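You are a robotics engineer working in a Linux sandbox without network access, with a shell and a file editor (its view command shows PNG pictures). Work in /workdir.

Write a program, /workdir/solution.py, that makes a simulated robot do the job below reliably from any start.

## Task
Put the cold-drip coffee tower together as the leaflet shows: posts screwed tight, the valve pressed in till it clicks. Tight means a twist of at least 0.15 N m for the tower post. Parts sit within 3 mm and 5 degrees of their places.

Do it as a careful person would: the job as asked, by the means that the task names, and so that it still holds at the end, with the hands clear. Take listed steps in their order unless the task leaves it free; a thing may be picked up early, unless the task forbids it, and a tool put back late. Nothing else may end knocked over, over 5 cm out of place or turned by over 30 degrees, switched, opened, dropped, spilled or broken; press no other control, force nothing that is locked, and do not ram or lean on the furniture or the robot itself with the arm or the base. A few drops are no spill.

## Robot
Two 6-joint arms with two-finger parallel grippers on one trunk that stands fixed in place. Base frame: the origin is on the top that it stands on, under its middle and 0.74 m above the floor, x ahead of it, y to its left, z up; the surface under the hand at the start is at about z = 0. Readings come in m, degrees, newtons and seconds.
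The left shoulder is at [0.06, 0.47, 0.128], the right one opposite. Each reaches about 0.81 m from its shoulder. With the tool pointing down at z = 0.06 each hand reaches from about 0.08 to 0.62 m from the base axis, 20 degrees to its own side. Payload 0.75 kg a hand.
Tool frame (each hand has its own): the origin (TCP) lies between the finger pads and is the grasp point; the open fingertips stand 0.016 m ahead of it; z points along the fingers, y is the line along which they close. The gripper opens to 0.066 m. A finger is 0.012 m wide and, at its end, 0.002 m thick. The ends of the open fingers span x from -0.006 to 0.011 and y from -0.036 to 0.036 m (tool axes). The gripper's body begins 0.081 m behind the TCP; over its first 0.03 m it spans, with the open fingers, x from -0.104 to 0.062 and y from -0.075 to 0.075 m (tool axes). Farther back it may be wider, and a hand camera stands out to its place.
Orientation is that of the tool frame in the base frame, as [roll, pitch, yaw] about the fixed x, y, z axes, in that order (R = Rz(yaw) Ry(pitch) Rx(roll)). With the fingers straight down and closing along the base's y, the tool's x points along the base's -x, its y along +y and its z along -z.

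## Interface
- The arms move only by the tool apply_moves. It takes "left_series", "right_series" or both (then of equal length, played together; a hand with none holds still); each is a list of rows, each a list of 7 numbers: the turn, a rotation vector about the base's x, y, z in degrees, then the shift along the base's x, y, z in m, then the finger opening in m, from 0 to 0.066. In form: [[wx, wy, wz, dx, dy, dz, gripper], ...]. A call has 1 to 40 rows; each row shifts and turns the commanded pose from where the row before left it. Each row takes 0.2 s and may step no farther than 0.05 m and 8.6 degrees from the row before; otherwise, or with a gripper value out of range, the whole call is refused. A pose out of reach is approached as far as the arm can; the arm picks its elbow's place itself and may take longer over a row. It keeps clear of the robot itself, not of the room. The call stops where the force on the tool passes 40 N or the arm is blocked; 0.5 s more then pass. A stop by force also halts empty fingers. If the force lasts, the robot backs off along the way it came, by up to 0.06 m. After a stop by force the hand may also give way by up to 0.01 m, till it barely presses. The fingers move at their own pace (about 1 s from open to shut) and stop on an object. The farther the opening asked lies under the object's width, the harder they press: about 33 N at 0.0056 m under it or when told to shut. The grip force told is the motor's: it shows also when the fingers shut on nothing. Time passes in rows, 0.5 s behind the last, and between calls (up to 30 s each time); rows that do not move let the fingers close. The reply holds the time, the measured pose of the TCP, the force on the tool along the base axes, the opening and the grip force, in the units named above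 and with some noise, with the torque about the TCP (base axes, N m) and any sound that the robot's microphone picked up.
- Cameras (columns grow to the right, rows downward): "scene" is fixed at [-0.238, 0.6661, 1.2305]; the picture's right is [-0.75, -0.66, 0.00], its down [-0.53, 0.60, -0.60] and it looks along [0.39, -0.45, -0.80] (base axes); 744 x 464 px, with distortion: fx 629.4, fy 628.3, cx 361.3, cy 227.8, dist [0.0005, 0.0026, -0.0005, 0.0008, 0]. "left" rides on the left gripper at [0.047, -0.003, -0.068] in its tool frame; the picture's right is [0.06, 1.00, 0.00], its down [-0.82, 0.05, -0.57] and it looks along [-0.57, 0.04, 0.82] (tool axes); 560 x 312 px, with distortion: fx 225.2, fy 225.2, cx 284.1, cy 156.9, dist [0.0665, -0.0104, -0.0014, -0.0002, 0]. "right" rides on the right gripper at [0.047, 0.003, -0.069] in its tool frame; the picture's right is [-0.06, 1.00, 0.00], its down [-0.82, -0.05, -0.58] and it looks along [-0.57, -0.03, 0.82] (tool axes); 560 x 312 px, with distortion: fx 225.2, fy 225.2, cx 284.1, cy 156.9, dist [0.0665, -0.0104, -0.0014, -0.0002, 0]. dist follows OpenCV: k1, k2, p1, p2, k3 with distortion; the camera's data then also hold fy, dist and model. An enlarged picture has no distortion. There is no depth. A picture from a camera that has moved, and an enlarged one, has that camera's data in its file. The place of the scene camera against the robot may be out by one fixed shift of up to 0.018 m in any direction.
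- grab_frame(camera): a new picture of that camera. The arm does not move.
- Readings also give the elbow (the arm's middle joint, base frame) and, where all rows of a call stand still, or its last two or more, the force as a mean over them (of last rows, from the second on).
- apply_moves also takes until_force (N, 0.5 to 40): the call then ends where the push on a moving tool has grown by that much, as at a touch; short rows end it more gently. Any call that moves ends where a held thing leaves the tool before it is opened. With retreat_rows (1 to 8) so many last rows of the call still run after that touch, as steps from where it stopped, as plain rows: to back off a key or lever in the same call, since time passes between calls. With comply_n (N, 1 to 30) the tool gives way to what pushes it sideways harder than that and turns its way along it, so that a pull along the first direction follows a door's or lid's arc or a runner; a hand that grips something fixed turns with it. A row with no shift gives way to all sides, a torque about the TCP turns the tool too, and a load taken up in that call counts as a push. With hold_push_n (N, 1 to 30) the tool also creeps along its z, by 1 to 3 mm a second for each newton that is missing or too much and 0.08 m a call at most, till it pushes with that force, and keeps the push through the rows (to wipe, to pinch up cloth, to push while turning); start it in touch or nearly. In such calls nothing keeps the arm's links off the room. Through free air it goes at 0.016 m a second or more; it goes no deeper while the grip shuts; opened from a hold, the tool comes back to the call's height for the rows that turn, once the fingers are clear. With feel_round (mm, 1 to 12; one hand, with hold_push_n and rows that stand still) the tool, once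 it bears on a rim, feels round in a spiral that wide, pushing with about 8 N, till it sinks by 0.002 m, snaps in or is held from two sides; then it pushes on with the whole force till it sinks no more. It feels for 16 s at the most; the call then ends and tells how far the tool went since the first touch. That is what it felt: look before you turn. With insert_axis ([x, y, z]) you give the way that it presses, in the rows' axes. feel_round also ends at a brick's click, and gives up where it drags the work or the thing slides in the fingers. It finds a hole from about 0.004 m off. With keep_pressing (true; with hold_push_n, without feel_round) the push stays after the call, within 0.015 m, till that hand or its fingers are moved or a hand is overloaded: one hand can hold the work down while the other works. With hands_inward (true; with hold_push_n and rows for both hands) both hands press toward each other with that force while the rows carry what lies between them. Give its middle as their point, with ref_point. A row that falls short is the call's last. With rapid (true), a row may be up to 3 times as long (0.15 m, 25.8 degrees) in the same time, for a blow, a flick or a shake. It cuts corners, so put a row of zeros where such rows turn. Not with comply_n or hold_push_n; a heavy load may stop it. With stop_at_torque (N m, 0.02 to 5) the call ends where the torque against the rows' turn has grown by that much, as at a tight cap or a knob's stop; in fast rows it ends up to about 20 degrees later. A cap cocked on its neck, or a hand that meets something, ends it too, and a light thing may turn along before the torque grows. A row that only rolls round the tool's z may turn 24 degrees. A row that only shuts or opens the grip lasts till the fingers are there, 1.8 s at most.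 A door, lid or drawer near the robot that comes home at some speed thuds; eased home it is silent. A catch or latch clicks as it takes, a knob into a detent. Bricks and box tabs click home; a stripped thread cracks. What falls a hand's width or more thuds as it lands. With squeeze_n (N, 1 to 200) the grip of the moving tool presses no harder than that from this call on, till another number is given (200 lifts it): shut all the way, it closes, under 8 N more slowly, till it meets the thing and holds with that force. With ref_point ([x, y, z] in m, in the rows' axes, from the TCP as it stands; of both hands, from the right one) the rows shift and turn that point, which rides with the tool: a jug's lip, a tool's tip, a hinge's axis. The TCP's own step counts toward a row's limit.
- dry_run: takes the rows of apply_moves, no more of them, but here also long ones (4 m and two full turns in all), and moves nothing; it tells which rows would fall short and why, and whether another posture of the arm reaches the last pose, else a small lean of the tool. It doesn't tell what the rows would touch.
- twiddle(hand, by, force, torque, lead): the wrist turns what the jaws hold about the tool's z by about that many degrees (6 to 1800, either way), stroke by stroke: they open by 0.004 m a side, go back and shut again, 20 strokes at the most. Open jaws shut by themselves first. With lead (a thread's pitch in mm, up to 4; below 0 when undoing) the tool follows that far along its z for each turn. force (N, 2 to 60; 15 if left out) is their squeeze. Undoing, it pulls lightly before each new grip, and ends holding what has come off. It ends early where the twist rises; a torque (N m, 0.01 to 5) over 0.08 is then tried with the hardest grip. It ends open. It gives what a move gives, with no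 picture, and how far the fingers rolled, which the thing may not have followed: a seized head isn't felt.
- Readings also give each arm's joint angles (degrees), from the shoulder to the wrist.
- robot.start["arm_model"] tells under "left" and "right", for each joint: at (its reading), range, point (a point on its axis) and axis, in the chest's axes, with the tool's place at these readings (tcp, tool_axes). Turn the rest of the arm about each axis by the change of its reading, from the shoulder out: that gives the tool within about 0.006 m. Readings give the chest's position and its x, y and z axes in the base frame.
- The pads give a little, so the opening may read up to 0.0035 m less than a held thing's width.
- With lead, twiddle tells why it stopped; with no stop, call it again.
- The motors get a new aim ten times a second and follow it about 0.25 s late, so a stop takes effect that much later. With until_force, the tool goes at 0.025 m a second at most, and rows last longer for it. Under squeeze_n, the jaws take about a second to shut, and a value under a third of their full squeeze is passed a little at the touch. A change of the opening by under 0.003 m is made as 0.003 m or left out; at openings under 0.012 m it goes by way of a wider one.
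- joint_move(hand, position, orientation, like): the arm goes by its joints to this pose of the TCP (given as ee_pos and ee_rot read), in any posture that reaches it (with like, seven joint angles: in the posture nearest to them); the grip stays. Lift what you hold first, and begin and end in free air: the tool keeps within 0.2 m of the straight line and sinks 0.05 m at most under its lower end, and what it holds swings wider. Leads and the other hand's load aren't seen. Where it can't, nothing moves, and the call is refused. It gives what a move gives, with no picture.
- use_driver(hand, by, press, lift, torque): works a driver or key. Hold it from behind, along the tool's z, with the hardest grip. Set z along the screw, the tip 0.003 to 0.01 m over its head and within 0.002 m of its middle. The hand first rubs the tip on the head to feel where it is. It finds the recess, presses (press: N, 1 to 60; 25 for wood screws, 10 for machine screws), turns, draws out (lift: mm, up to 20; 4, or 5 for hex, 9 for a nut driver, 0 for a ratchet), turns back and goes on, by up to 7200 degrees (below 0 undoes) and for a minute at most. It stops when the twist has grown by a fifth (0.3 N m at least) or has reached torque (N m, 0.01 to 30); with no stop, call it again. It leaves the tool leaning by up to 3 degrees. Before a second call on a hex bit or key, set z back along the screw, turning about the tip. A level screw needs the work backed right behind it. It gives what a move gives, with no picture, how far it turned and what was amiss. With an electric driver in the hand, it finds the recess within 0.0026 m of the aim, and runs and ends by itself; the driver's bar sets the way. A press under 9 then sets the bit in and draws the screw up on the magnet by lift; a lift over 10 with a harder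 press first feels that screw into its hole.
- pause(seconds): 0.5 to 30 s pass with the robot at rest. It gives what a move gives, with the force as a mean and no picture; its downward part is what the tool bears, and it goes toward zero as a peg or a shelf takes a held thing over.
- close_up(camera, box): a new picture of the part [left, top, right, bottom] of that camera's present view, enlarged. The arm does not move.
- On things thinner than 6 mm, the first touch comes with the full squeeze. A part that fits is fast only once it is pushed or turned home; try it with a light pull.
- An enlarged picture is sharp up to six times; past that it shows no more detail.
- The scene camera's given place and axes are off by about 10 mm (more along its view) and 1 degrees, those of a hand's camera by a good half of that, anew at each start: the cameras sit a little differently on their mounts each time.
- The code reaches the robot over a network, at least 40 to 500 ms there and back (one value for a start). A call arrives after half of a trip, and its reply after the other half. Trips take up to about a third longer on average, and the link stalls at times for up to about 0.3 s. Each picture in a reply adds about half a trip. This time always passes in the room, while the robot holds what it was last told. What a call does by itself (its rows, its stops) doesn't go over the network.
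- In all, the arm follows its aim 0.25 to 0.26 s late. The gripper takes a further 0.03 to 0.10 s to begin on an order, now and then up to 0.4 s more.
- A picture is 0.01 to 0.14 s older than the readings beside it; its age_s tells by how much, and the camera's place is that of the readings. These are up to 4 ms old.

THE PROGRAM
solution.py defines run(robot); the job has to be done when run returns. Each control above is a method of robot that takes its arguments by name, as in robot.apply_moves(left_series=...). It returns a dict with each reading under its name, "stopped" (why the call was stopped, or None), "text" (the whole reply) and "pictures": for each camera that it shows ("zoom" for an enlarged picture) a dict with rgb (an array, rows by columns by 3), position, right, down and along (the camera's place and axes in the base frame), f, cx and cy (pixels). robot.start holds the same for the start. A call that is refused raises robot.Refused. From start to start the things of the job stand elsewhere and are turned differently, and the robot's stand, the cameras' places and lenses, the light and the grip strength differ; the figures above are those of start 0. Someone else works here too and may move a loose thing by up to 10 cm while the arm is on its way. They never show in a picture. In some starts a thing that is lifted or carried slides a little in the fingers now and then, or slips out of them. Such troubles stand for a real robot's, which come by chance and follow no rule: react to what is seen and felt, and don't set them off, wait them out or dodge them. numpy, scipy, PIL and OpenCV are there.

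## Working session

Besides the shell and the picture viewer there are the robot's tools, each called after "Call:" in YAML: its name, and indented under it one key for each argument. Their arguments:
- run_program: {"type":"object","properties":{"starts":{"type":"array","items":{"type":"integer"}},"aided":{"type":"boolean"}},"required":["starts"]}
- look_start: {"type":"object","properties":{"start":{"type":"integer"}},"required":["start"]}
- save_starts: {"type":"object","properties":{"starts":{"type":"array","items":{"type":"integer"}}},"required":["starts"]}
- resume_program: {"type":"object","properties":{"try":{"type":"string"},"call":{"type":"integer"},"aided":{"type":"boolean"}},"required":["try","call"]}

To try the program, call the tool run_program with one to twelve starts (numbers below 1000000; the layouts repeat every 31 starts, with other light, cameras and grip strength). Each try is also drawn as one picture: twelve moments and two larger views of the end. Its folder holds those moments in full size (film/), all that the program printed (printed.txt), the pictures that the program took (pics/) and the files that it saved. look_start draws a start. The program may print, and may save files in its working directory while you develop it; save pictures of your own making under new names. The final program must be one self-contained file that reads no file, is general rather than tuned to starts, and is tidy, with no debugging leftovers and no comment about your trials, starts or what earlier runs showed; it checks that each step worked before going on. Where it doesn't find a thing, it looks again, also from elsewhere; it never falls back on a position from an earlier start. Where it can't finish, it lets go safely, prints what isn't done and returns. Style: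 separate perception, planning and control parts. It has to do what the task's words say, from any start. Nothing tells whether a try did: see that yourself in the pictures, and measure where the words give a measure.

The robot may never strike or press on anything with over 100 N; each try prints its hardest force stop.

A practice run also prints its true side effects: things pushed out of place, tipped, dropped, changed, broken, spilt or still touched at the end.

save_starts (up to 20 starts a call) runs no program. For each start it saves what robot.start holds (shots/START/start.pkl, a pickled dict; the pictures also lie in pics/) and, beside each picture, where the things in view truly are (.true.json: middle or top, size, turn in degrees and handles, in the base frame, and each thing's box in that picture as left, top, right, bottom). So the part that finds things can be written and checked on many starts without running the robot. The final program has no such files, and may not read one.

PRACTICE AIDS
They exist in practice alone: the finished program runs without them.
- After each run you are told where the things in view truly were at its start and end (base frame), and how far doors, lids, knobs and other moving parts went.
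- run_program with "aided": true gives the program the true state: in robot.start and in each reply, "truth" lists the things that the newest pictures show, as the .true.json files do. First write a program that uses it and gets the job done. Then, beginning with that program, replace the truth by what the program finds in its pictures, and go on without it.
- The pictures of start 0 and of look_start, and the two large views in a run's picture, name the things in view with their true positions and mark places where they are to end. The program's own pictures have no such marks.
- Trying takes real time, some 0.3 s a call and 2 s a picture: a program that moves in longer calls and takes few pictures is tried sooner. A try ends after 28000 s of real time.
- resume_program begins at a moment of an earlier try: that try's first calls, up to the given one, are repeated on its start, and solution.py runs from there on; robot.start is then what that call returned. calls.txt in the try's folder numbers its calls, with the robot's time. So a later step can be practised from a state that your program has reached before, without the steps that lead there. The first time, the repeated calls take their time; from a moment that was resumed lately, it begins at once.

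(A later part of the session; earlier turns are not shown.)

```bash
cd /workdir && ls -la . dev tmp runs shots | head -120 && cat dev/lib0.py
```

```text
.:
total 44
drwxr-xr-x  9 agent agent 4096 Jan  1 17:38 .
drwxr-xr-x 22 root  root  4096 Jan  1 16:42 ..
drwxr-xr-x  2 agent agent 4096 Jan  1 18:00 dev
drwxr-xr-x  2 agent agent 4096 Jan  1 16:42 pics
drwxr-xr-x 12 agent agent 4096 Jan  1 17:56 runs
drwxr-xr-x 22 agent agent 4096 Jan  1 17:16 shots
-rw-r--r--  1 agent agent 8166 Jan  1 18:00 solution.py
drwxr-xr-x  2 agent agent 4096 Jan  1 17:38 src
drwxr-xr-x  3 agent agent 4096 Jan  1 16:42 start0
drwxr-xr-x  2 agent agent 4096 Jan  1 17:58 tmp

dev:
total 52
drwxr-xr-x 2 agent agent 4096 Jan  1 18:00 .
drwxr-xr-x 9 agent agent 4096 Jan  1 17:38 ..
-rw-r--r-- 1 agent agent  774 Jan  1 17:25 e1.py
-rw-r--r-- 1 agent agent 1665 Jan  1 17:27 e2.py
-rw-r--r-- 1 agent agent 2671 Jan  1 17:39 e3.py
-rw-r--r-- 1 agent agent 1132 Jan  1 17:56 e4.py
-rw-r--r-- 1 agent agent 2916 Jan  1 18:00 e5.py
-rw-r--r-- 1 agent agent 8874 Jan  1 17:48 geo0.py
-rw-r--r-- 1 agent agent 5250 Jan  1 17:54 lib0.py
-rw-r--r-- 1 agent agent  786 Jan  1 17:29 sheet.py

runs:
total 48
drwxr-xr-x 12 agent agent 4096 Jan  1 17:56 .
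drwxr-xr-x  9 agent agent 4096 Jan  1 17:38 ..
drwxr-xr-x  4 agent agent 4096 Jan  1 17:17 002_start0
drwxr-xr-x  4 agent agent 4096 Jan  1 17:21 003_start4
drwxr-xr-x  4 agent agent 4096 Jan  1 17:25 004_start0
drwxr-xr-x  4 agent agent 4096 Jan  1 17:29 005_start0
drwxr-xr-x  4 agent agent 4096 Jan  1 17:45 006_start14
drwxr-xr-x  4 agent agent 4096 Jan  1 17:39 006_start18
drwxr-xr-x  4 agent agent 4096 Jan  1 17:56 007_start14
drwxr-xr-x  4 agent agent 4096 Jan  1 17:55 007_start18
drwxr-xr-x  4 agent agent 4096 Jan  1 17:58 008_start0
drwxr-xr-x  4 agent agent 4096 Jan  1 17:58 008_start14

shots:
total 88
drwxr-xr-x 22 agent agent 4096 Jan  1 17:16 .
drwxr-xr-x  9 agent agent 4096 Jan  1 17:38 ..
drwxr-xr-x  3 agent agent 4096 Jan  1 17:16 0
drwxr-xr-x  3 agent agent 4096 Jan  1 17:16 1
drwxr-xr-x  3 agent agent 4096 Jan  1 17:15 10
drwxr-xr-x  3 agent agent 4096 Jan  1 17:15 11
drwxr-xr-x  3 agent agent 4096 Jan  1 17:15 12
drwxr-xr-x  3 agent agent 4096 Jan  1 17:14 13
drwxr-xr-x  3 agent agent 4096 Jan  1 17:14 14
drwxr-xr-x  3 agent agent 4096 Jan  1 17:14 15
drwxr-xr-x  3 agent agent 4096 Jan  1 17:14 16
drwxr-xr-x  3 agent agent 4096 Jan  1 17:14 17
drwxr-xr-x  3 agent agent 4096 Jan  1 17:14 18
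drwxr-xr-x  3 agent agent 4096 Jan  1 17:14 19
drwxr-xr-x  3 agent agent 4096 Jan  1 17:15 2
drwxr-xr-x  3 agent agent 4096 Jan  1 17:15 3
drwxr-xr-x  3 agent agent 4096 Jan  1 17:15 4
drwxr-xr-x  3 agent agent 4096 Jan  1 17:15 5
drwxr-xr-x  3 agent agent 4096 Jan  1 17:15 6
drwxr-xr-x  3 agent agent 4096 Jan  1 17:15 7
drwxr-xr-x  3 agent agent 4096 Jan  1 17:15 8
drwxr-xr-x  3 agent agent 4096 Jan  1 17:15 9

tmp:
total 16748
drwxr-xr-x 2 agent agent    4096 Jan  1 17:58 .
drwxr-xr-x 9 agent agent    4096 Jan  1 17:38 ..
-rw-r--r-- 1 agent agent  305631 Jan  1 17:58 a.png
-rw-r--r-- 1 agent agent 1791133 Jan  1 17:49 b.png
-rw-r--r-- 1 agent agent    1382 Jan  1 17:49 cal1.py
-rw-r--r-- 1 agent agent    2754 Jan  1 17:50 cal2.py
-rw-r--r-- 1 agent agent  378174 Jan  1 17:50 cal_006_start14.pkl
-rw-r--r-- 1 agent agent    1217 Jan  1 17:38 fb.py
-rw-r--r-- 1 agent agent    1443 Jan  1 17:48 fb2.py
-rw-r--r-- 1 agent agent    1447 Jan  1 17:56 fr.py
-rw-r--r-- 1 agent agent     483 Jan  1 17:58 fr2.py
-rw-r--r-- 1 agent agent     817 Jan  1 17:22 leaf.py
-rw-r--r-- 1 agent agent 3988479 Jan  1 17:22 leaflet.png
-rw-r--r-- 1 agent agent 2184196 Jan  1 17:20 m0.png
-rw-r--r-- 1 agent agent 2155085 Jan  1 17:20 m12.png
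-rw-r--r-- 1 agent agent 1990803 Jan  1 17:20 m16.png
-rw-r--r-- 1 agent agent 2040478 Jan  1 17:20 m4.png
-rw-r--r-- 1 agent agent 2217673 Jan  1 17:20 m8.png
-rw-r--r-- 1 agent agent    7808 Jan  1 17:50 o.txt
-rw-r--r-- 1 agent agent   25740 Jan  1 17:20 truths.txt
import numpy as np, pickle, time
from scipy.spatial.transform import Rotation as Rot
SIDE={'left':-1.0,'right':1.0}
def rx(a):
    c,s=np.cos(a),np.sin(a); return np.array([[1,0,0],[0,c,-s],[0,s,c]])
def ry(a):
    c,s=np.cos(a),np.sin(a); return np.array([[c,0,s],[0,1,0],[-s,0,c]])
def rz(a):
    c,s=np.cos(a),np.sin(a); return np.array([[c,-s,0],[s,c,0],[0,0,1]])
LINK_TO_TOOL=np.array([[0,0,1.],[0,1,0],[-1,0,0]])
def shoulder(h): return np.array([0.06,-0.47*SIDE[h],0.128])
def fk(h,q):
    s=SIDE[h]; q=np.radians(q)
    R1=rz(s*q[0]); e=shoulder(h)+R1@ry(q[1])@np.array([0.05955,0,0.3])
    R3=R1@ry(q[1]+q[3]-np.pi/2); w=e+R3@np.array([0.3,0,0])
    R=R3@rx(s*q[4])@ry(q[5])@rx(s*q[6])@LINK_TO_TOOL
    return w+R[:,2]*0.1997,R
def pose(r,h):
    return np.array(r[h+'_ee_pos']),Rot.from_euler('xyz',r[h+'_ee_rot'],degrees=True).as_matrix()
def down(yaw=0,tilt=0,az=None):
    az=yaw if az is None else az
    return rz(np.radians(az))@ry(-np.radians(tilt))@rz(np.radians(yaw-az))@np.diag([-1.,1,-1])
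class Bot:
    def __init__(s,robot):
        s.robot=robot; s.r=robot.start; s.cmd={h:pose(s.r,h) for h in SIDE}; s.grip={h:0.066 for h in SIDE}; s.log=[]
    def rec(s,tag,r):
        s.r=r; s.log.append((tag,{k:v for k,v in r.items()},{h:(s.cmd[h][0].copy(),s.cmd[h][1].copy()) for h in SIDE})); return r
    def rows(s,h,p,R,step=0.035,turn=7,grip=None,still=0):
        p0,R0=s.cmd[h]; d=np.array(p)-p0; w=np.degrees(Rot.from_matrix(R@R0.T).as_rotvec())
        n=max(1,int(np.ceil(max(np.linalg.norm(d)/step,np.linalg.norm(w)/turn))))
        if grip is not None: s.grip[h]=grip
        return [[*(w/n),*(d/n),s.grip[h]]]*n+[[0,0,0,0,0,0,s.grip[h]]]*still
    def go(s,h,p=None,R=None,step=0.035,turn=7,grip=None,still=0,tag='go',**kw):
        p=s.cmd[h][0] if p is None else np.array(p,float); R=s.cmd[h][1] if R is None else R
        rows=s.rows(h,p,R,step,turn,grip,still)
        rows=[[float(x) for x in r] for r in rows]
        s.cmd[h]=(p,R)
        for i in range(0,len(rows),40):
            r=s.rec(tag,s.robot.apply_moves(**{h+'_series':rows[i:i+40]},**kw))
            if r['stopped'] or 'reach' in r['text']: print('STOP',tag,r['stopped'],[l for l in r['text'].split('\n') if 'reach' in l]); break
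        return r
    def err(s,h):
        p,R=pose(s.r,h); return np.round((p-s.cmd[h][0])*1000,1),np.round(np.degrees(Rot.from_matrix(R@s.cmd[h][1].T).as_rotvec()),2)
    def show(s,h,tag=''):
        print(tag,s.r['clock'],'p',s.r[h+'_ee_pos'],'err',*s.err(h),'F',s.r[h+'_force'],'T',s.r[h+'_ft_torque'],'q',s.r[h+'_joint angles'],'w',s.r[h+'_gripper_width'],s.r[h+'_grasp_force'])
    def extra(s):
        return [l for l in s.r['text'].split('\n') if not l.startswith(('left_','right_','chest','clock'))]
    def frame(s,cam,tag='frame'):
        r=s.robot.grab_frame(camera=cam); s.log.append((tag,dict(r),dict(s.cmd))); return r
    def zoom(s,cam,box,tag='zoom'):
        r=s.robot.close_up(camera=cam,box=[int(b) for b in box]); s.log.append((tag,dict(r),dict(s.cmd))); return r
    def save(s,name='log.pkl'):
        pickle.dump(s.log,open(name,'wb'))
LIM=np.array([[-175,175],[-104,70],[0,0],[2,178],[-175,175],[-105,126],[-175,175.]])
def ik(h,p,R,margin=0):
    s=SIDE[h]; w=np.array(p)-R[:,2]*0.1997-shoulder(h)
    az=np.arctan2(w[1],w[0]); r=np.hypot(w[0],w[1]); d=np.hypot(r,w[2]); a=np.hypot(0.3,0.05955); b=0.3
    if d>=a+b: return None
    up=np.arctan2(r,w[2])-np.arccos((a*a+d*d-b*b)/(2*a*d))
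    bend=np.pi-np.arccos((a*a+b*b-d*d)/(2*a*b))
    q2=up-np.arctan2(0.05955,0.3); q4=up+bend-q2
    M=(rz(az)@ry(q2+q4-np.pi/2)).T@R@LINK_TO_TOOL.T
    q6=np.arccos(np.clip(M[0,0],-1,1)); q5=np.arctan2(M[1,0],-M[2,0]); q7=np.arctan2(M[0,1],M[0,2])
    q=np.degrees([s*az,q2,0,q4,s*q5,q6,s*q7])
    m=np.array([1,1,0,1,1,1,1])*margin
    return q if np.all(q>=LIM[:,0]+m) and np.all(q<=LIM[:,1]-m) else None
def proj(c,P):
    P=np.atleast_2d(P)-c['position']; x=P@c['right']; y=P@c['down']; z=P@c['along']; x=x/z; y=y/z
    if 'dist' in c:
        k1,k2,p1,p2,k3=c['dist']; r2=x*x+y*y; g=1+k1*r2+k2*r2*r2
        x,y=x*g+2*p1*x*y+p2*(r2+2*x*x),y*g+p1*(r2+2*y*y)+2*p2*x*y
    return np.stack([c['cx']+c['f']*x,c['cy']+c.get('fy',c['f'])*y],1)
def look(h,target,elev,dist,az=None,off=10):
    t=np.array(target); v=t-shoulder(h); az=np.degrees(np.arctan2(v[1],v[0])) if az is None else az
    R=down(az,90-elev-35+off)
    e=np.radians(elev); a=np.radians(az)
    c=t-dist*np.array([np.cos(e)*np.cos(a),np.cos(e)*np.sin(a),-np.sin(e)])
    return c-R@np.array([0.047,0,-0.068]),R
def path_rows(b,h,poses):
    rows=[]
    for p,R in poses:
        rows+=b.rows(h,p,R,0.045,8); b.cmd[h]=(np.array(p),R)
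    return [[float(x) for x in r] for r in rows]
def play(b,h,rows,tag='play',**kw):
    for i in range(0,len(rows),40):
        r=b.rec(tag,b.robot.apply_moves(**{h+'_series':rows[i:i+40]},**kw))
        if r['stopped'] or 'reach' in r['text']: print('STOP',tag,r['stopped'],b.extra()); break
    return r
def jpath(h,q0,q1):
    n=int(max(np.abs(q1-q0)*np.array([1.6,1.8,0,1.5,1.2,1.2,1]))/6)+1
    return [fk(h,q0+(q1-q0)*(i+1)/n) for i in range(n)]
def goq(b,h,q,still=1):
    q0=ik(h,*b.cmd[h],-5)
    return play(b,h,path_rows(b,h,jpath(h,q0,np.array(q,float)))+[[0,0,0,0,0,0,b.grip[h]]]*still)
```

```bash
cd /workdir && cat dev/e5.py && cat dev/geo0.py
```

```text
OFF={'left':np.array([0.92,0.47,0,-0.63,-1.79,-0.56,1.23]),'right':np.array([-0.75,-0.12,0,-0.16,0.93,0.5,1.51])}
def true_pose(b,h):
    return fk(h,ik(h,*pose(b.r,h),-5)+OFF[h])
def servo(b,h,p,R,n=8,tol=0.001):
    for i in range(n):
        pt,Rt=true_pose(b,h); e=np.array(p)-pt
        if np.linalg.norm(e)<tol and i>0: break
        b.go(h,b.cmd[h][0]+e,Rot.from_rotvec(Rot.from_matrix(R@Rt.T).as_rotvec()*(0.6 if np.linalg.norm(e)<0.02 else 1)).as_matrix()@b.cmd[h][1],step=0.015)
    return np.round((np.array(p)-true_pose(b,h)[0])*1000,1),i
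def run(robot):
    b=Bot(robot); T={t['name']:t for t in robot.start['truth']}
    for h in SIDE:
        p,R=fk(h,[10,-25,0,100,0,100,0]); b.cmd[h]=(p,R)
        b.rec('jm',robot.joint_move(hand=h,position=p.tolist(),orientation=Rot.from_matrix(R).as_euler('xyz',degrees=True).tolist()))
    show=np.array([0.36,-0.13,0.25]); Rs=down(48,20)
    p,R=look('left',show+[0,0,-0.02],-2,0.24,-75,off=12); print(ik('left',p,R)); goq(b,'left',ik('left',p,R),2)
    def shot(tag,h='left',c=show+[0,0,-0.02],s=45):
        u=proj(dict(position=b.cmd['left'][0]+b.cmd['left'][1]@[0.047,-0.003,-0.068],right=b.cmd['left'][1]@[.06,1,0],down=b.cmd['left'][1]@[-.82,.05,-.57],along=b.cmd['left'][1]@[-.57,.04,.82],f=225,cx=284,cy=157),c)[0]
        b.zoom('left',[u[0]-1.8*s,u[1]-s,u[0]+1.8*s,u[1]+s],tag)
    for yaw in (15,105,-75,60):
        goq(b,'right',ik('right',[0.36,-0.2,0.17],down(yaw)),2); b.zoom('left',[60,0,500,245],'gripper'); b.zoom('scene',[0,0,744,464],'gripper')
        if yaw==-75:
            b.go('right',grip=0.02,still=4); b.zoom('left',[60,0,500,245],'gripper'); b.go('right',grip=0.066,still=4)
    for name,z,tilt,az,s in (('carafe funnel',0.021,10,None,32),('water flask',0.081,15,None,62),('grounds cup',0.072,10,None,62),('sprinkler dish',0.021,10,None,32),('flask lid',0.029,0,None,32),('filter stone',0.045,0,None,40),('drip valve',0.04,25,None,40),('tower post',0.075,0,None,70)):
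        c=np.array(T[name]['centre']); v=c-shoulder('right'); az=np.degrees(np.arctan2(v[1],v[0])); R=down(az,tilt); g=np.array([c[0],c[1],z])-0.009*R[:,2]*(tilt>0)+[0,0,-0.008*(tilt>0)]; h='right'
        if name=='tower post': g[2]=0.075
        b.go(h,[*b.cmd[h][0][:2],0.22]); goq(b,h,ik(h,[*g[:2],0.2],R))
        print(name,servo(b,h,g+[0,0,0.03],R),servo(b,h,g+[0,0,0.015],R),servo(b,h,g,R))
        b.zoom(h,[0,0,560,312],'open '+name)
        b.go(h,grip=0.0,still=1,squeeze_n=200); b.show(h,'grip'); b.go(h,b.cmd[h][0]+[0,0,0.17],step=0.02); b.zoom(h,[0,0,560,312],'held '+name)
        goq(b,h,ik(h,show,down(48,tilt)),2); pt=true_pose(b,h)[0]; shot(name,c=pt+[0,0,c[2]-g[2]+0.004],s=s); print([t for t in b.log[-1][1]['truth'] if t['name']==name][-1:],pt)
        goq(b,h,ik(h,[*g[:2],0.2],R)); servo(b,h,g+[0,0,0.02],R); print(servo(b,h,g+[0,0,-0.0005],R,3))
        b.go(h,grip=0.066,still=1); b.go(h,b.cmd[h][0]+[0,0,0.1],step=0.02)
    b.save()
import numpy as np, cv2, pickle
from scipy.spatial.transform import Rotation as Rot
def T_(R=None,p=(0,0,0)):
    T=np.eye(4); T[:3,3]=p
    if R is not None: T[:3,:3]=R
    return T
def tw(v): return T_(Rot.from_rotvec(v[3:6]).as_matrix(),v[:3])
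def untw(T): return np.r_[T[:3,3],Rot.from_matrix(T[:3,:3]).as_rotvec()]
def inv(T): return T_(T[:3,:3].T,-T[:3,:3].T@T[:3,3])
def app(T,P): return P@T[:3,:3].T+T[:3,3]
def RZ(d): return Rot.from_euler('z',d,degrees=True).as_matrix()
GAM=[2.2]
class View:
    def __init__(s,c):
        s.rgb=c['rgb']; s.f=c['f']; s.c=np.array([c['cx'],c['cy']])
        U,_,V=np.linalg.svd(np.stack([c['right'],c['down'],c['along']],1))
        s.T=T_(U@V,c['position']); s.img=cv2.GaussianBlur(255*(s.rgb.astype(np.float32)/255)**GAM[0],(0,0),0.7)
    def px(s,P): return s.c+s.f*P[:,:2]/P[:,2:]
    def sample(s,u):
        u=u.astype(np.float32); return cv2.remap(s.img,u[...,0],u[...,1],cv2.INTER_CUBIC,borderMode=cv2.BORDER_REPLICATE)
class Lathe:
    def __init__(s,prof,at=(0,0),clear=False,n=48):
        s.p=np.array(prof,float)/1000; s.at=np.array([*at,0])/1000; s.clear=clear; s.n=n
    def edges(s,eye):
        e=eye-s.at; P=[];D=[];N=[];ok=[]
        d=np.diff(s.p,axis=0); nr=np.stack([d[:,1],-d[:,0]],1); nr/=np.linalg.norm(nr,axis=1)[:,None]
        a=(np.arange(s.n)+.5)*2*np.pi/s.n; c,si=np.cos(a),np.sin(a)
        for i,(r,z) in enumerate(s.p):
            if r<1e-5: continue
            m=nr[max(i-1,0)]+nr[min(i,len(nr)-1)]; m=m/np.linalg.norm(m)
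            P.append(np.stack([r*c,r*si,z+0*c],1)); D.append(np.stack([-si,c,0*c],1)); N.append(np.stack([m[0]*c,m[0]*si,m[1]+0*c],1)); ok.append(np.ones(s.n,bool))
        rho=np.hypot(e[0],e[1]); ph=np.arctan2(e[1],e[0])
        for i in range(len(d)):
            if nr[i,0]<0.2: continue
            k=(s.p[i,0]-nr[i,1]/nr[i,0]*(e[2]-s.p[i,1]))/rho
            t=(np.arange(10)+.5)/10; q=s.p[i]+t[:,None]*d[i]
            for sg in (1,-1):
                b=ph+sg*np.arccos(np.clip(k,-1,1)); u=np.array([np.cos(b),np.sin(b)])
                P.append(np.c_[q[:,:1]*u,q[:,1]]); D.append(np.tile(np.r_[d[i,0]*u,d[i,1]]/np.linalg.norm(d[i]),(10,1))); N.append(np.tile(np.r_[nr[i,0]*u,nr[i,1]],(10,1))); ok.append(np.full(10,abs(k)<1))
        return np.vstack(P)+s.at,np.vstack(D),np.vstack(N),np.concatenate(ok)
    def hit(s,o,d):
        o=(o-s.at)[:,None,:]; d=d[:,None,:]; a=s.p[:-1]; e=np.diff(s.p,axis=0); best=np.full(len(d),np.inf)
        with np.errstate(all='ignore'):
            flat=np.abs(e[:,1])<1e-7; k=np.where(flat,0,e[:,0]/e[:,1]); r0=a[:,0]+k*(o[...,2]-a[:,1]); kd=k*d[...,2]
            A=d[...,0]**2+d[...,1]**2-kd**2; B=o[...,0]*d[...,0]+o[...,1]*d[...,1]-r0*kd; C=o[...,0]**2+o[...,1]**2-r0**2
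            root=np.sqrt(B*B-A*C)
            for t in ((-B-root)/A,(-B+root)/A):
                t=np.where(flat,(a[:,1]-o[...,2])/d[...,2],t); X=o+t[...,None]*d
                u=np.where(flat,(np.hypot(X[...,0],X[...,1])-a[:,0])/e[:,0],(X[...,2]-a[:,1])/e[:,1])
                best=np.minimum(best,np.where((t>0)&(u>=0)&(u<=1),t,np.inf).min(1))
        return best
class Slab:
    def __init__(s,poly,z0,z1,holes=(),n=None):
        s.p=np.array(poly,float)/1000; s.z=(z0/1000,z1/1000); s.holes=np.array(holes,float).reshape(-1,3)/1000; s.clear=False
        s.n=n or [12]*len(poly)
    def edges(s,eye):
        P=[];D=[];N=[]
        for a,b,n in zip(s.p,np.roll(s.p,-1,0),s.n):
            if not n: continue
            t=(np.arange(n)+.5)/n; q=a+t[:,None]*(b-a); u=(b-a)/np.linalg.norm(b-a)
            for z,sg in zip(s.z,(-1,1)):
                P.append(np.c_[q,z+0*t]); D.append(np.tile([*u,0],(n,1))); N.append(np.tile([u[1],-u[0],sg],(n,1))*.7)
        a=np.arange(24)*2*np.pi/24; c,si=np.cos(a),np.sin(a)
        for x,y,r in s.holes:
            P.append(np.stack([x+r*c,y+r*si,s.z[1]+0*c],1)); D.append(np.stack([-si,c,0*c],1)); N.append(np.stack([-c,-si,1+0*c],1)*.7)
        P=np.vstack(P); return P,np.vstack(D),np.vstack(N),np.ones(len(P),bool)
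    def inside(s,X):
        a=s.p; b=np.roll(a,-1,0); x,y=X[:,:1],X[:,1:2]
        with np.errstate(all='ignore'):
            m=((a[:,1]>y)!=(b[:,1]>y))&(x<a[:,0]+(y-a[:,1])*(b[:,0]-a[:,0])/(b[:,1]-a[:,1]))
        return (m.sum(1)%2==1)&np.all(np.hypot(x-s.holes[:,0],y-s.holes[:,1])>s.holes[:,2],1)
    def hit(s,o,d):
        best=np.full(len(d),np.inf)
        for z in np.linspace(*s.z,5):
            t=(z-o[:,2])/d[:,2]; best=np.minimum(best,np.where((t>0)&s.inside(o+t[:,None]*d),t,np.inf))
        return best
def outline(prims,eye):
    E=[p.edges(eye) for p in prims]; return [np.concatenate([e[k] for e in E]) for k in range(4)]
def visible(prims,eye,P,N,clear_blocks=False):
    o=P+N*0.0003; d=eye-o; v=np.ones(len(P),bool)
    for p in prims:
        if clear_blocks or not p.clear: v&=p.hit(o,d)>1
    return v
def peaks(view,u,n,L):
    t=np.arange(-L-1,L+1.01,0.5); tg=np.stack([-n[:,1],n[:,0]],1)
    I=sum(view.sample(u[:,None]+t[None,:,None]*n[:,None]+k*tg[:,None]) for k in (-1.2,0,1.2))/3
    ref=cv2.blur(I.max(2),(7,1))[:,1:-1]
    g=np.linalg.norm(I[:,2:]-I[:,:-2],axis=2); t=t[1:-1]
    m=(g[:,1:-1]>g[:,:-2])&(g[:,1:-1]>=g[:,2:]); den=np.minimum(g[:,:-2]-2*g[:,1:-1]+g[:,2:],-1e-6)
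    return t[1:-1]+0.5*np.clip(0.5*(g[:,:-2]-g[:,2:])/den,-.5,.5),np.where(m,(g*(150/(ref+15))**(1-0.5/GAM[0]))[:,1:-1]/GAM[0],0)
def fit(pairs,x0,sig,sigmas=(4,2,1,0.7,0.5),g0=8,free=None,**kw):
    """pairs(x) -> list of (view, prims, T_cam_obj)."""
    x=np.array(x0,float); x0=x.copy(); sig=np.array(sig,float); idx=[i for i in range(len(x)) if sig[i]>0]
    for sg in sigmas:
        cur=pairs(x); data=[]
        for v,pr,T in cur:
            eye=inv(T)[:3,3]; P,D,N,ok=outline(pr,eye); ok&=visible(pr,eye,P,N,**kw); Pc=app(T,P); u=v.px(Pc)
            ok&=(Pc[:,2]>0.02)&np.all((u>3)&(u<np.array(v.rgb.shape[1::-1])-4),1)
            if getattr(v,'mask',None) is not None:
                ui=np.clip(u,0,np.array(v.rgb.shape[1::-1])-1).astype(int); ok&=~v.mask[ui[:,1],ui[:,0]]
            d=v.px(app(T,P+1e-4*D))-u; n=np.stack([d[:,1],-d[:,0]],1)/np.linalg.norm(d,axis=1)[:,None]
            data.append((ok,u[ok],n[ok],*(peaks(v,u[ok],n[ok],np.ceil(3*sg+1)) if ok.any() else (np.zeros((0,1)),)*2)))
        J=[np.zeros((dd[0].sum(),len(idx))) for dd in data]
        for j,i in enumerate(idx):
            y=x.copy(); h=sig[i]*1e-3; y[i]+=h
            for k,(v,pr,T) in enumerate(pairs(y)):
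                if pr is cur[k][1] and np.array_equal(T,cur[k][2]): continue
                ok,u,n=data[k][:3]; P=outline(pr,inv(T)[:3,3])[0][ok]; J[k][:,j]=np.sum((v.px(app(T,P))-u)*n,1)/h
        J=np.vstack(J); t=np.vstack([np.pad(d[3],((0,0),(0,200-d[3].shape[1]))) for d in data]); g=np.vstack([np.pad(d[4],((0,0),(0,200-d[4].shape[1]))) for d in data]); s=g*g/(g*g+g0*g0)
        dx=np.zeros(len(idx))
        for it in range(6):
            pred=J@dx; w=s*np.exp(-0.5*((t-pred[:,None])/sg)**2); W=w.sum(1); tt=(w*t).sum(1)/(W+1e-9); W=W/(W+0.25)/sg**2
            H=J.T@(J*W[:,None])+np.diag(1/sig[idx]**2); dx=np.linalg.solve(H,J.T@(W*tt)-(x-x0)[idx]/sig[idx]**2)
        x[idx]+=dx
    sd=np.zeros(len(x)); sd[idx]=np.sqrt(np.diag(np.linalg.inv(H)))
    return x,sd,(float(np.mean(W*sg**2)),float(np.sqrt(np.sum(W*(tt-J@dx)**2)/W.sum())))
def draw(v,items,k=2,**kw):
    im=cv2.resize(v.rgb[:,:,::-1],None,fx=k,fy=k,interpolation=cv2.INTER_CUBIC)
    for pr,T in items:
        eye=inv(T)[:3,3]; P,D,N,ok=outline(pr,eye); ok&=visible(pr,eye,P,N,**kw); Pc=app(T,P[ok])
        for u in v.px(Pc[Pc[:,2]>0.01]): cv2.circle(im,tuple(int(round(a*8)) for a in (u+.5)*k-.5),8,(255,0,255),-1,cv2.LINE_AA,3)
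    return im
def coarse(v,pr,T,rng=25,scales=(1,)):
    eye=inv(T)[:3,3]; P,D,N,ok=outline(pr,eye); ok&=visible(pr,eye,P,N); u=v.px(app(T,P[ok])); d=v.px(app(T,(P+1e-4*D)[ok]))-u; n=np.stack([d[:,1],-d[:,0]],1)/np.linalg.norm(d,axis=1)[:,None]
    I=cv2.GaussianBlur(np.sqrt(v.img+8)*20,(0,0),1.2); gx=cv2.Sobel(I,-1,1,0)/8; gy=cv2.Sobel(I,-1,0,1)/8; best=(-1,)
    A=np.stack([(gx*gx).sum(2),(gx*gy).sum(2),(gy*gy).sum(2)],2); S=np.array([(a,b) for a in range(-rng,rng+1,2) for b in range(-rng,rng+1,2)],np.float32)
    for sc in scales:
        U=((u-u.mean(0))*sc+u.mean(0))[None].astype(np.float32)+S[:,None]; a=cv2.remap(A,U[...,0],U[...,1],cv2.INTER_LINEAR)
        g=a[...,0]*n[:,0]**2+2*a[...,1]*n[:,0]*n[:,1]+a[...,2]*n[:,1]**2; sco=(g/(0.7*(a[...,0]+a[...,2])+25)).mean(1); i=sco.argmax()
        if sco[i]>best[0]: best=(sco[i],S[i],sc)
    c=app(T,P[ok]).mean(0); c2=c/best[2]; c2[:2]+=best[1]/v.f*c2[2]
    return T_(None,c2-c)@T
def zooms(run):
    L=pickle.load(open(f'/workdir/runs/{run}/log.pkl','rb')); out=[]; last=None
    for tag,r,cmd in L:
        if 'clock' in r: last=r
        if 'zoom' in r['pictures']:
            v=View(r['pictures']['zoom']); v.tag=tag; v.r=last; v.truth=r.get('truth'); v.cmd=cmd; out.append(v)
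    return out
```

Call:
run_program:
  starts: [14]
  aided: true

```text
start 14: the program ran to its end; ended at 361 s after 258 calls; force stops 0; side effects: none; picture: runs/009_start14/film.png
truly, at the start (base frame, m): coffee tower base middle [0.237, -0.08, 0.073], turned -88.0 degrees; coffee carafe middle [0.366, 0.122, 0.036], turned -28.0 degrees; carafe funnel middle [0.383, -0.121, 0.01], turned 171.0 degrees; dark tower shelf middle [0.163, 0.237, 0.013], turned 82.0 degrees; pale tower shelf middle [0.363, 0.321, 0.018], turned -85.0 degrees; grounds cup middle [0.306, -0.309, 0.037], turned 179.0 degrees; filter stone middle [0.219, -0.338, 0.022], turned 166.0 degrees; sprinkler dish middle [0.515, -0.432, 0.01], turned 110.0 degrees; water flask middle [0.498, -0.212, 0.04], turned -59.0 degrees; flask lid middle [0.287, -0.429, 0.014], turned -59.0 degrees; tower post middle [0.108, -0.15, 0.05], turned -105.0 degrees; tower post middle [0.195, -0.244, 0.05], turned -106.0 degrees; tower post middle [0.206, -0.406, 0.05], turned -55.0 degrees; drip valve middle [0.606, -0.209, 0.02], turned 130.0 degrees; leaflet middle [0.591, 0.178, 0.133], turned -86.0 degrees
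truly, at the end (base frame, m): 
 T [0.07, 0.07, 0.01] q [33.7, -9.7, 0.0, 133.4, -0.5, 46.2, -2.3] w 0.0526 33.0
[{'name': 'grounds cup', 'centre': [0.361, -0.134, 0.21], 'size': [0.054, 0.054, 0.074], 'yaw': -169.0, 'tilt': 1, 'foot_top_z': [0.173, 0.248]}] [ 0.36216926 -0.13678789  0.24541906]
(array([-1.5, -0.5,  0.4]), 2)
sprinkler dish (array([-0.5,  0.7, -0.4]), 6) (array([-0.9, -0.3, -0.1]), 7) (array([ 0.9, -0.2,  0.3]), 2)
grip 175.3 p [0.5126, -0.4284, 0.0194] err [-1.3  0.1 -1.7] [0.   0.31 0.4 ] F [0.5, -0.2, 6.0] T [-0.15, 0.11, -0.02] q [5.5, 22.4, 0.0, 101.4, -0.8, 45.9, -1.7] w 0.0562 32.9
[{'name': 'sprinkler dish', 'centre': [0.364, -0.13, 0.219], 'size': [0.058, 0.058, 0.02], 'yaw': 150.0, 'tilt': 3, 'foot_top_z': [0.207, 0.232]}] [ 0.3640603  -0.13238231  0.22957389]
(array([-0.7,  1. ,  0.6]), 2)
flask lid (array([-0.6,  0.4, -0.1]), 5) (array([-0. , -0.3,  0.2]), 6) (array([0.3, 0. , 0.3]), 5)
grip 223.4 p [0.287, -0.4273, 0.0277] err [-4.1 -1.  -3.1] [-0.11  0.84 -0.07] F [-4.3, 0.4, -0.1] T [-0.01, -0.19, 0.04] q [11.5, -8.7, 0.0, 142.1, -1.3, 46.8, -0.9] w 0.0536 32.9
[{'name': 'flask lid', 'centre': [0.359, -0.134, 0.231], 'size': [0.056, 0.056, 0.027], 'yaw': -32.0, 'tilt': 3, 'foot_top_z': [0.216, 0.246]}] [ 0.36088038 -0.13529188  0.24540884]
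(array([ 0. , -0.1, -0.4]), 1)
filter stone (array([-0.2, -0.3,  0.8]), 2) (array([ 0. , -0.2, -0.6]), 1) (array([-0. , -0.2,  0.4]), 1)
grip 254.8 p [0.219, -0.3376, 0.0429] err [ 0.7 -1.   0.2] [-0.2   0.12  0.09] F [0.6, -0.5, 5.1] T [0.09, 0.07, 0.02] q [40.6, -16.0, 0.0, 145.3, -1.0, 50.7, -1.4] w 0.0106 33.6
[{'name': 'filter stone', 'centre': [0.361, -0.134, 0.222], 'size': [0.046, 0.046, 0.043], 'yaw': 172.0, 'tilt': 1, 'foot_top_z': [0.2, 0.244]}] [ 0.36177291 -0.13608517  0.2448161 ]
(array([ 0.1,  0.8, -0.4]), 1)
drip valve (array([-0.2, -0.6,  0.2]), 2) (array([-1.4,  1.5,  1.4]), 7) (array([0.1, 0.7, 0.4]), 5)
grip 298.9 p [0.6016, -0.2063, 0.0382] err [ -1.6  -4.4 -10.6] [-0.88  1.15  0.4 ] F [-2.9, -1.7, 1.2] T [-0.05, 0.19, 0.01] q [26.2, 39.4, 0.0, 70.7, -1.0, 45.0, -1.8] w 0.0 24.7
[] [ 0.36556297 -0.13335805  0.23235024]
(array([-0.5, -0.3, -0.7]), 1)
tower post (array([-0.6,  0.4,  0.1]), 5) (array([-0.5, -0.5,  0.2]), 2) (array([-0.1, -0.3,  0.9]), 3)
grip 335.5 p [0.2068, -0.4062, 0.0728] err [ 1.6 -1.4 -1.4] [ 0.05 -0.19  0.25] F [-0.2, 1.4, 4.2] T [0.09, 0.01, -0.03] q [24.7, -31.3, 0.0, 149.7, -1.1, 61.3, -1.2] w 0.0203 32.9
[] [ 0.36378741 -0.135213    0.24431253]
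(array([-1.5, -0.5,  0.7]), 2)
```

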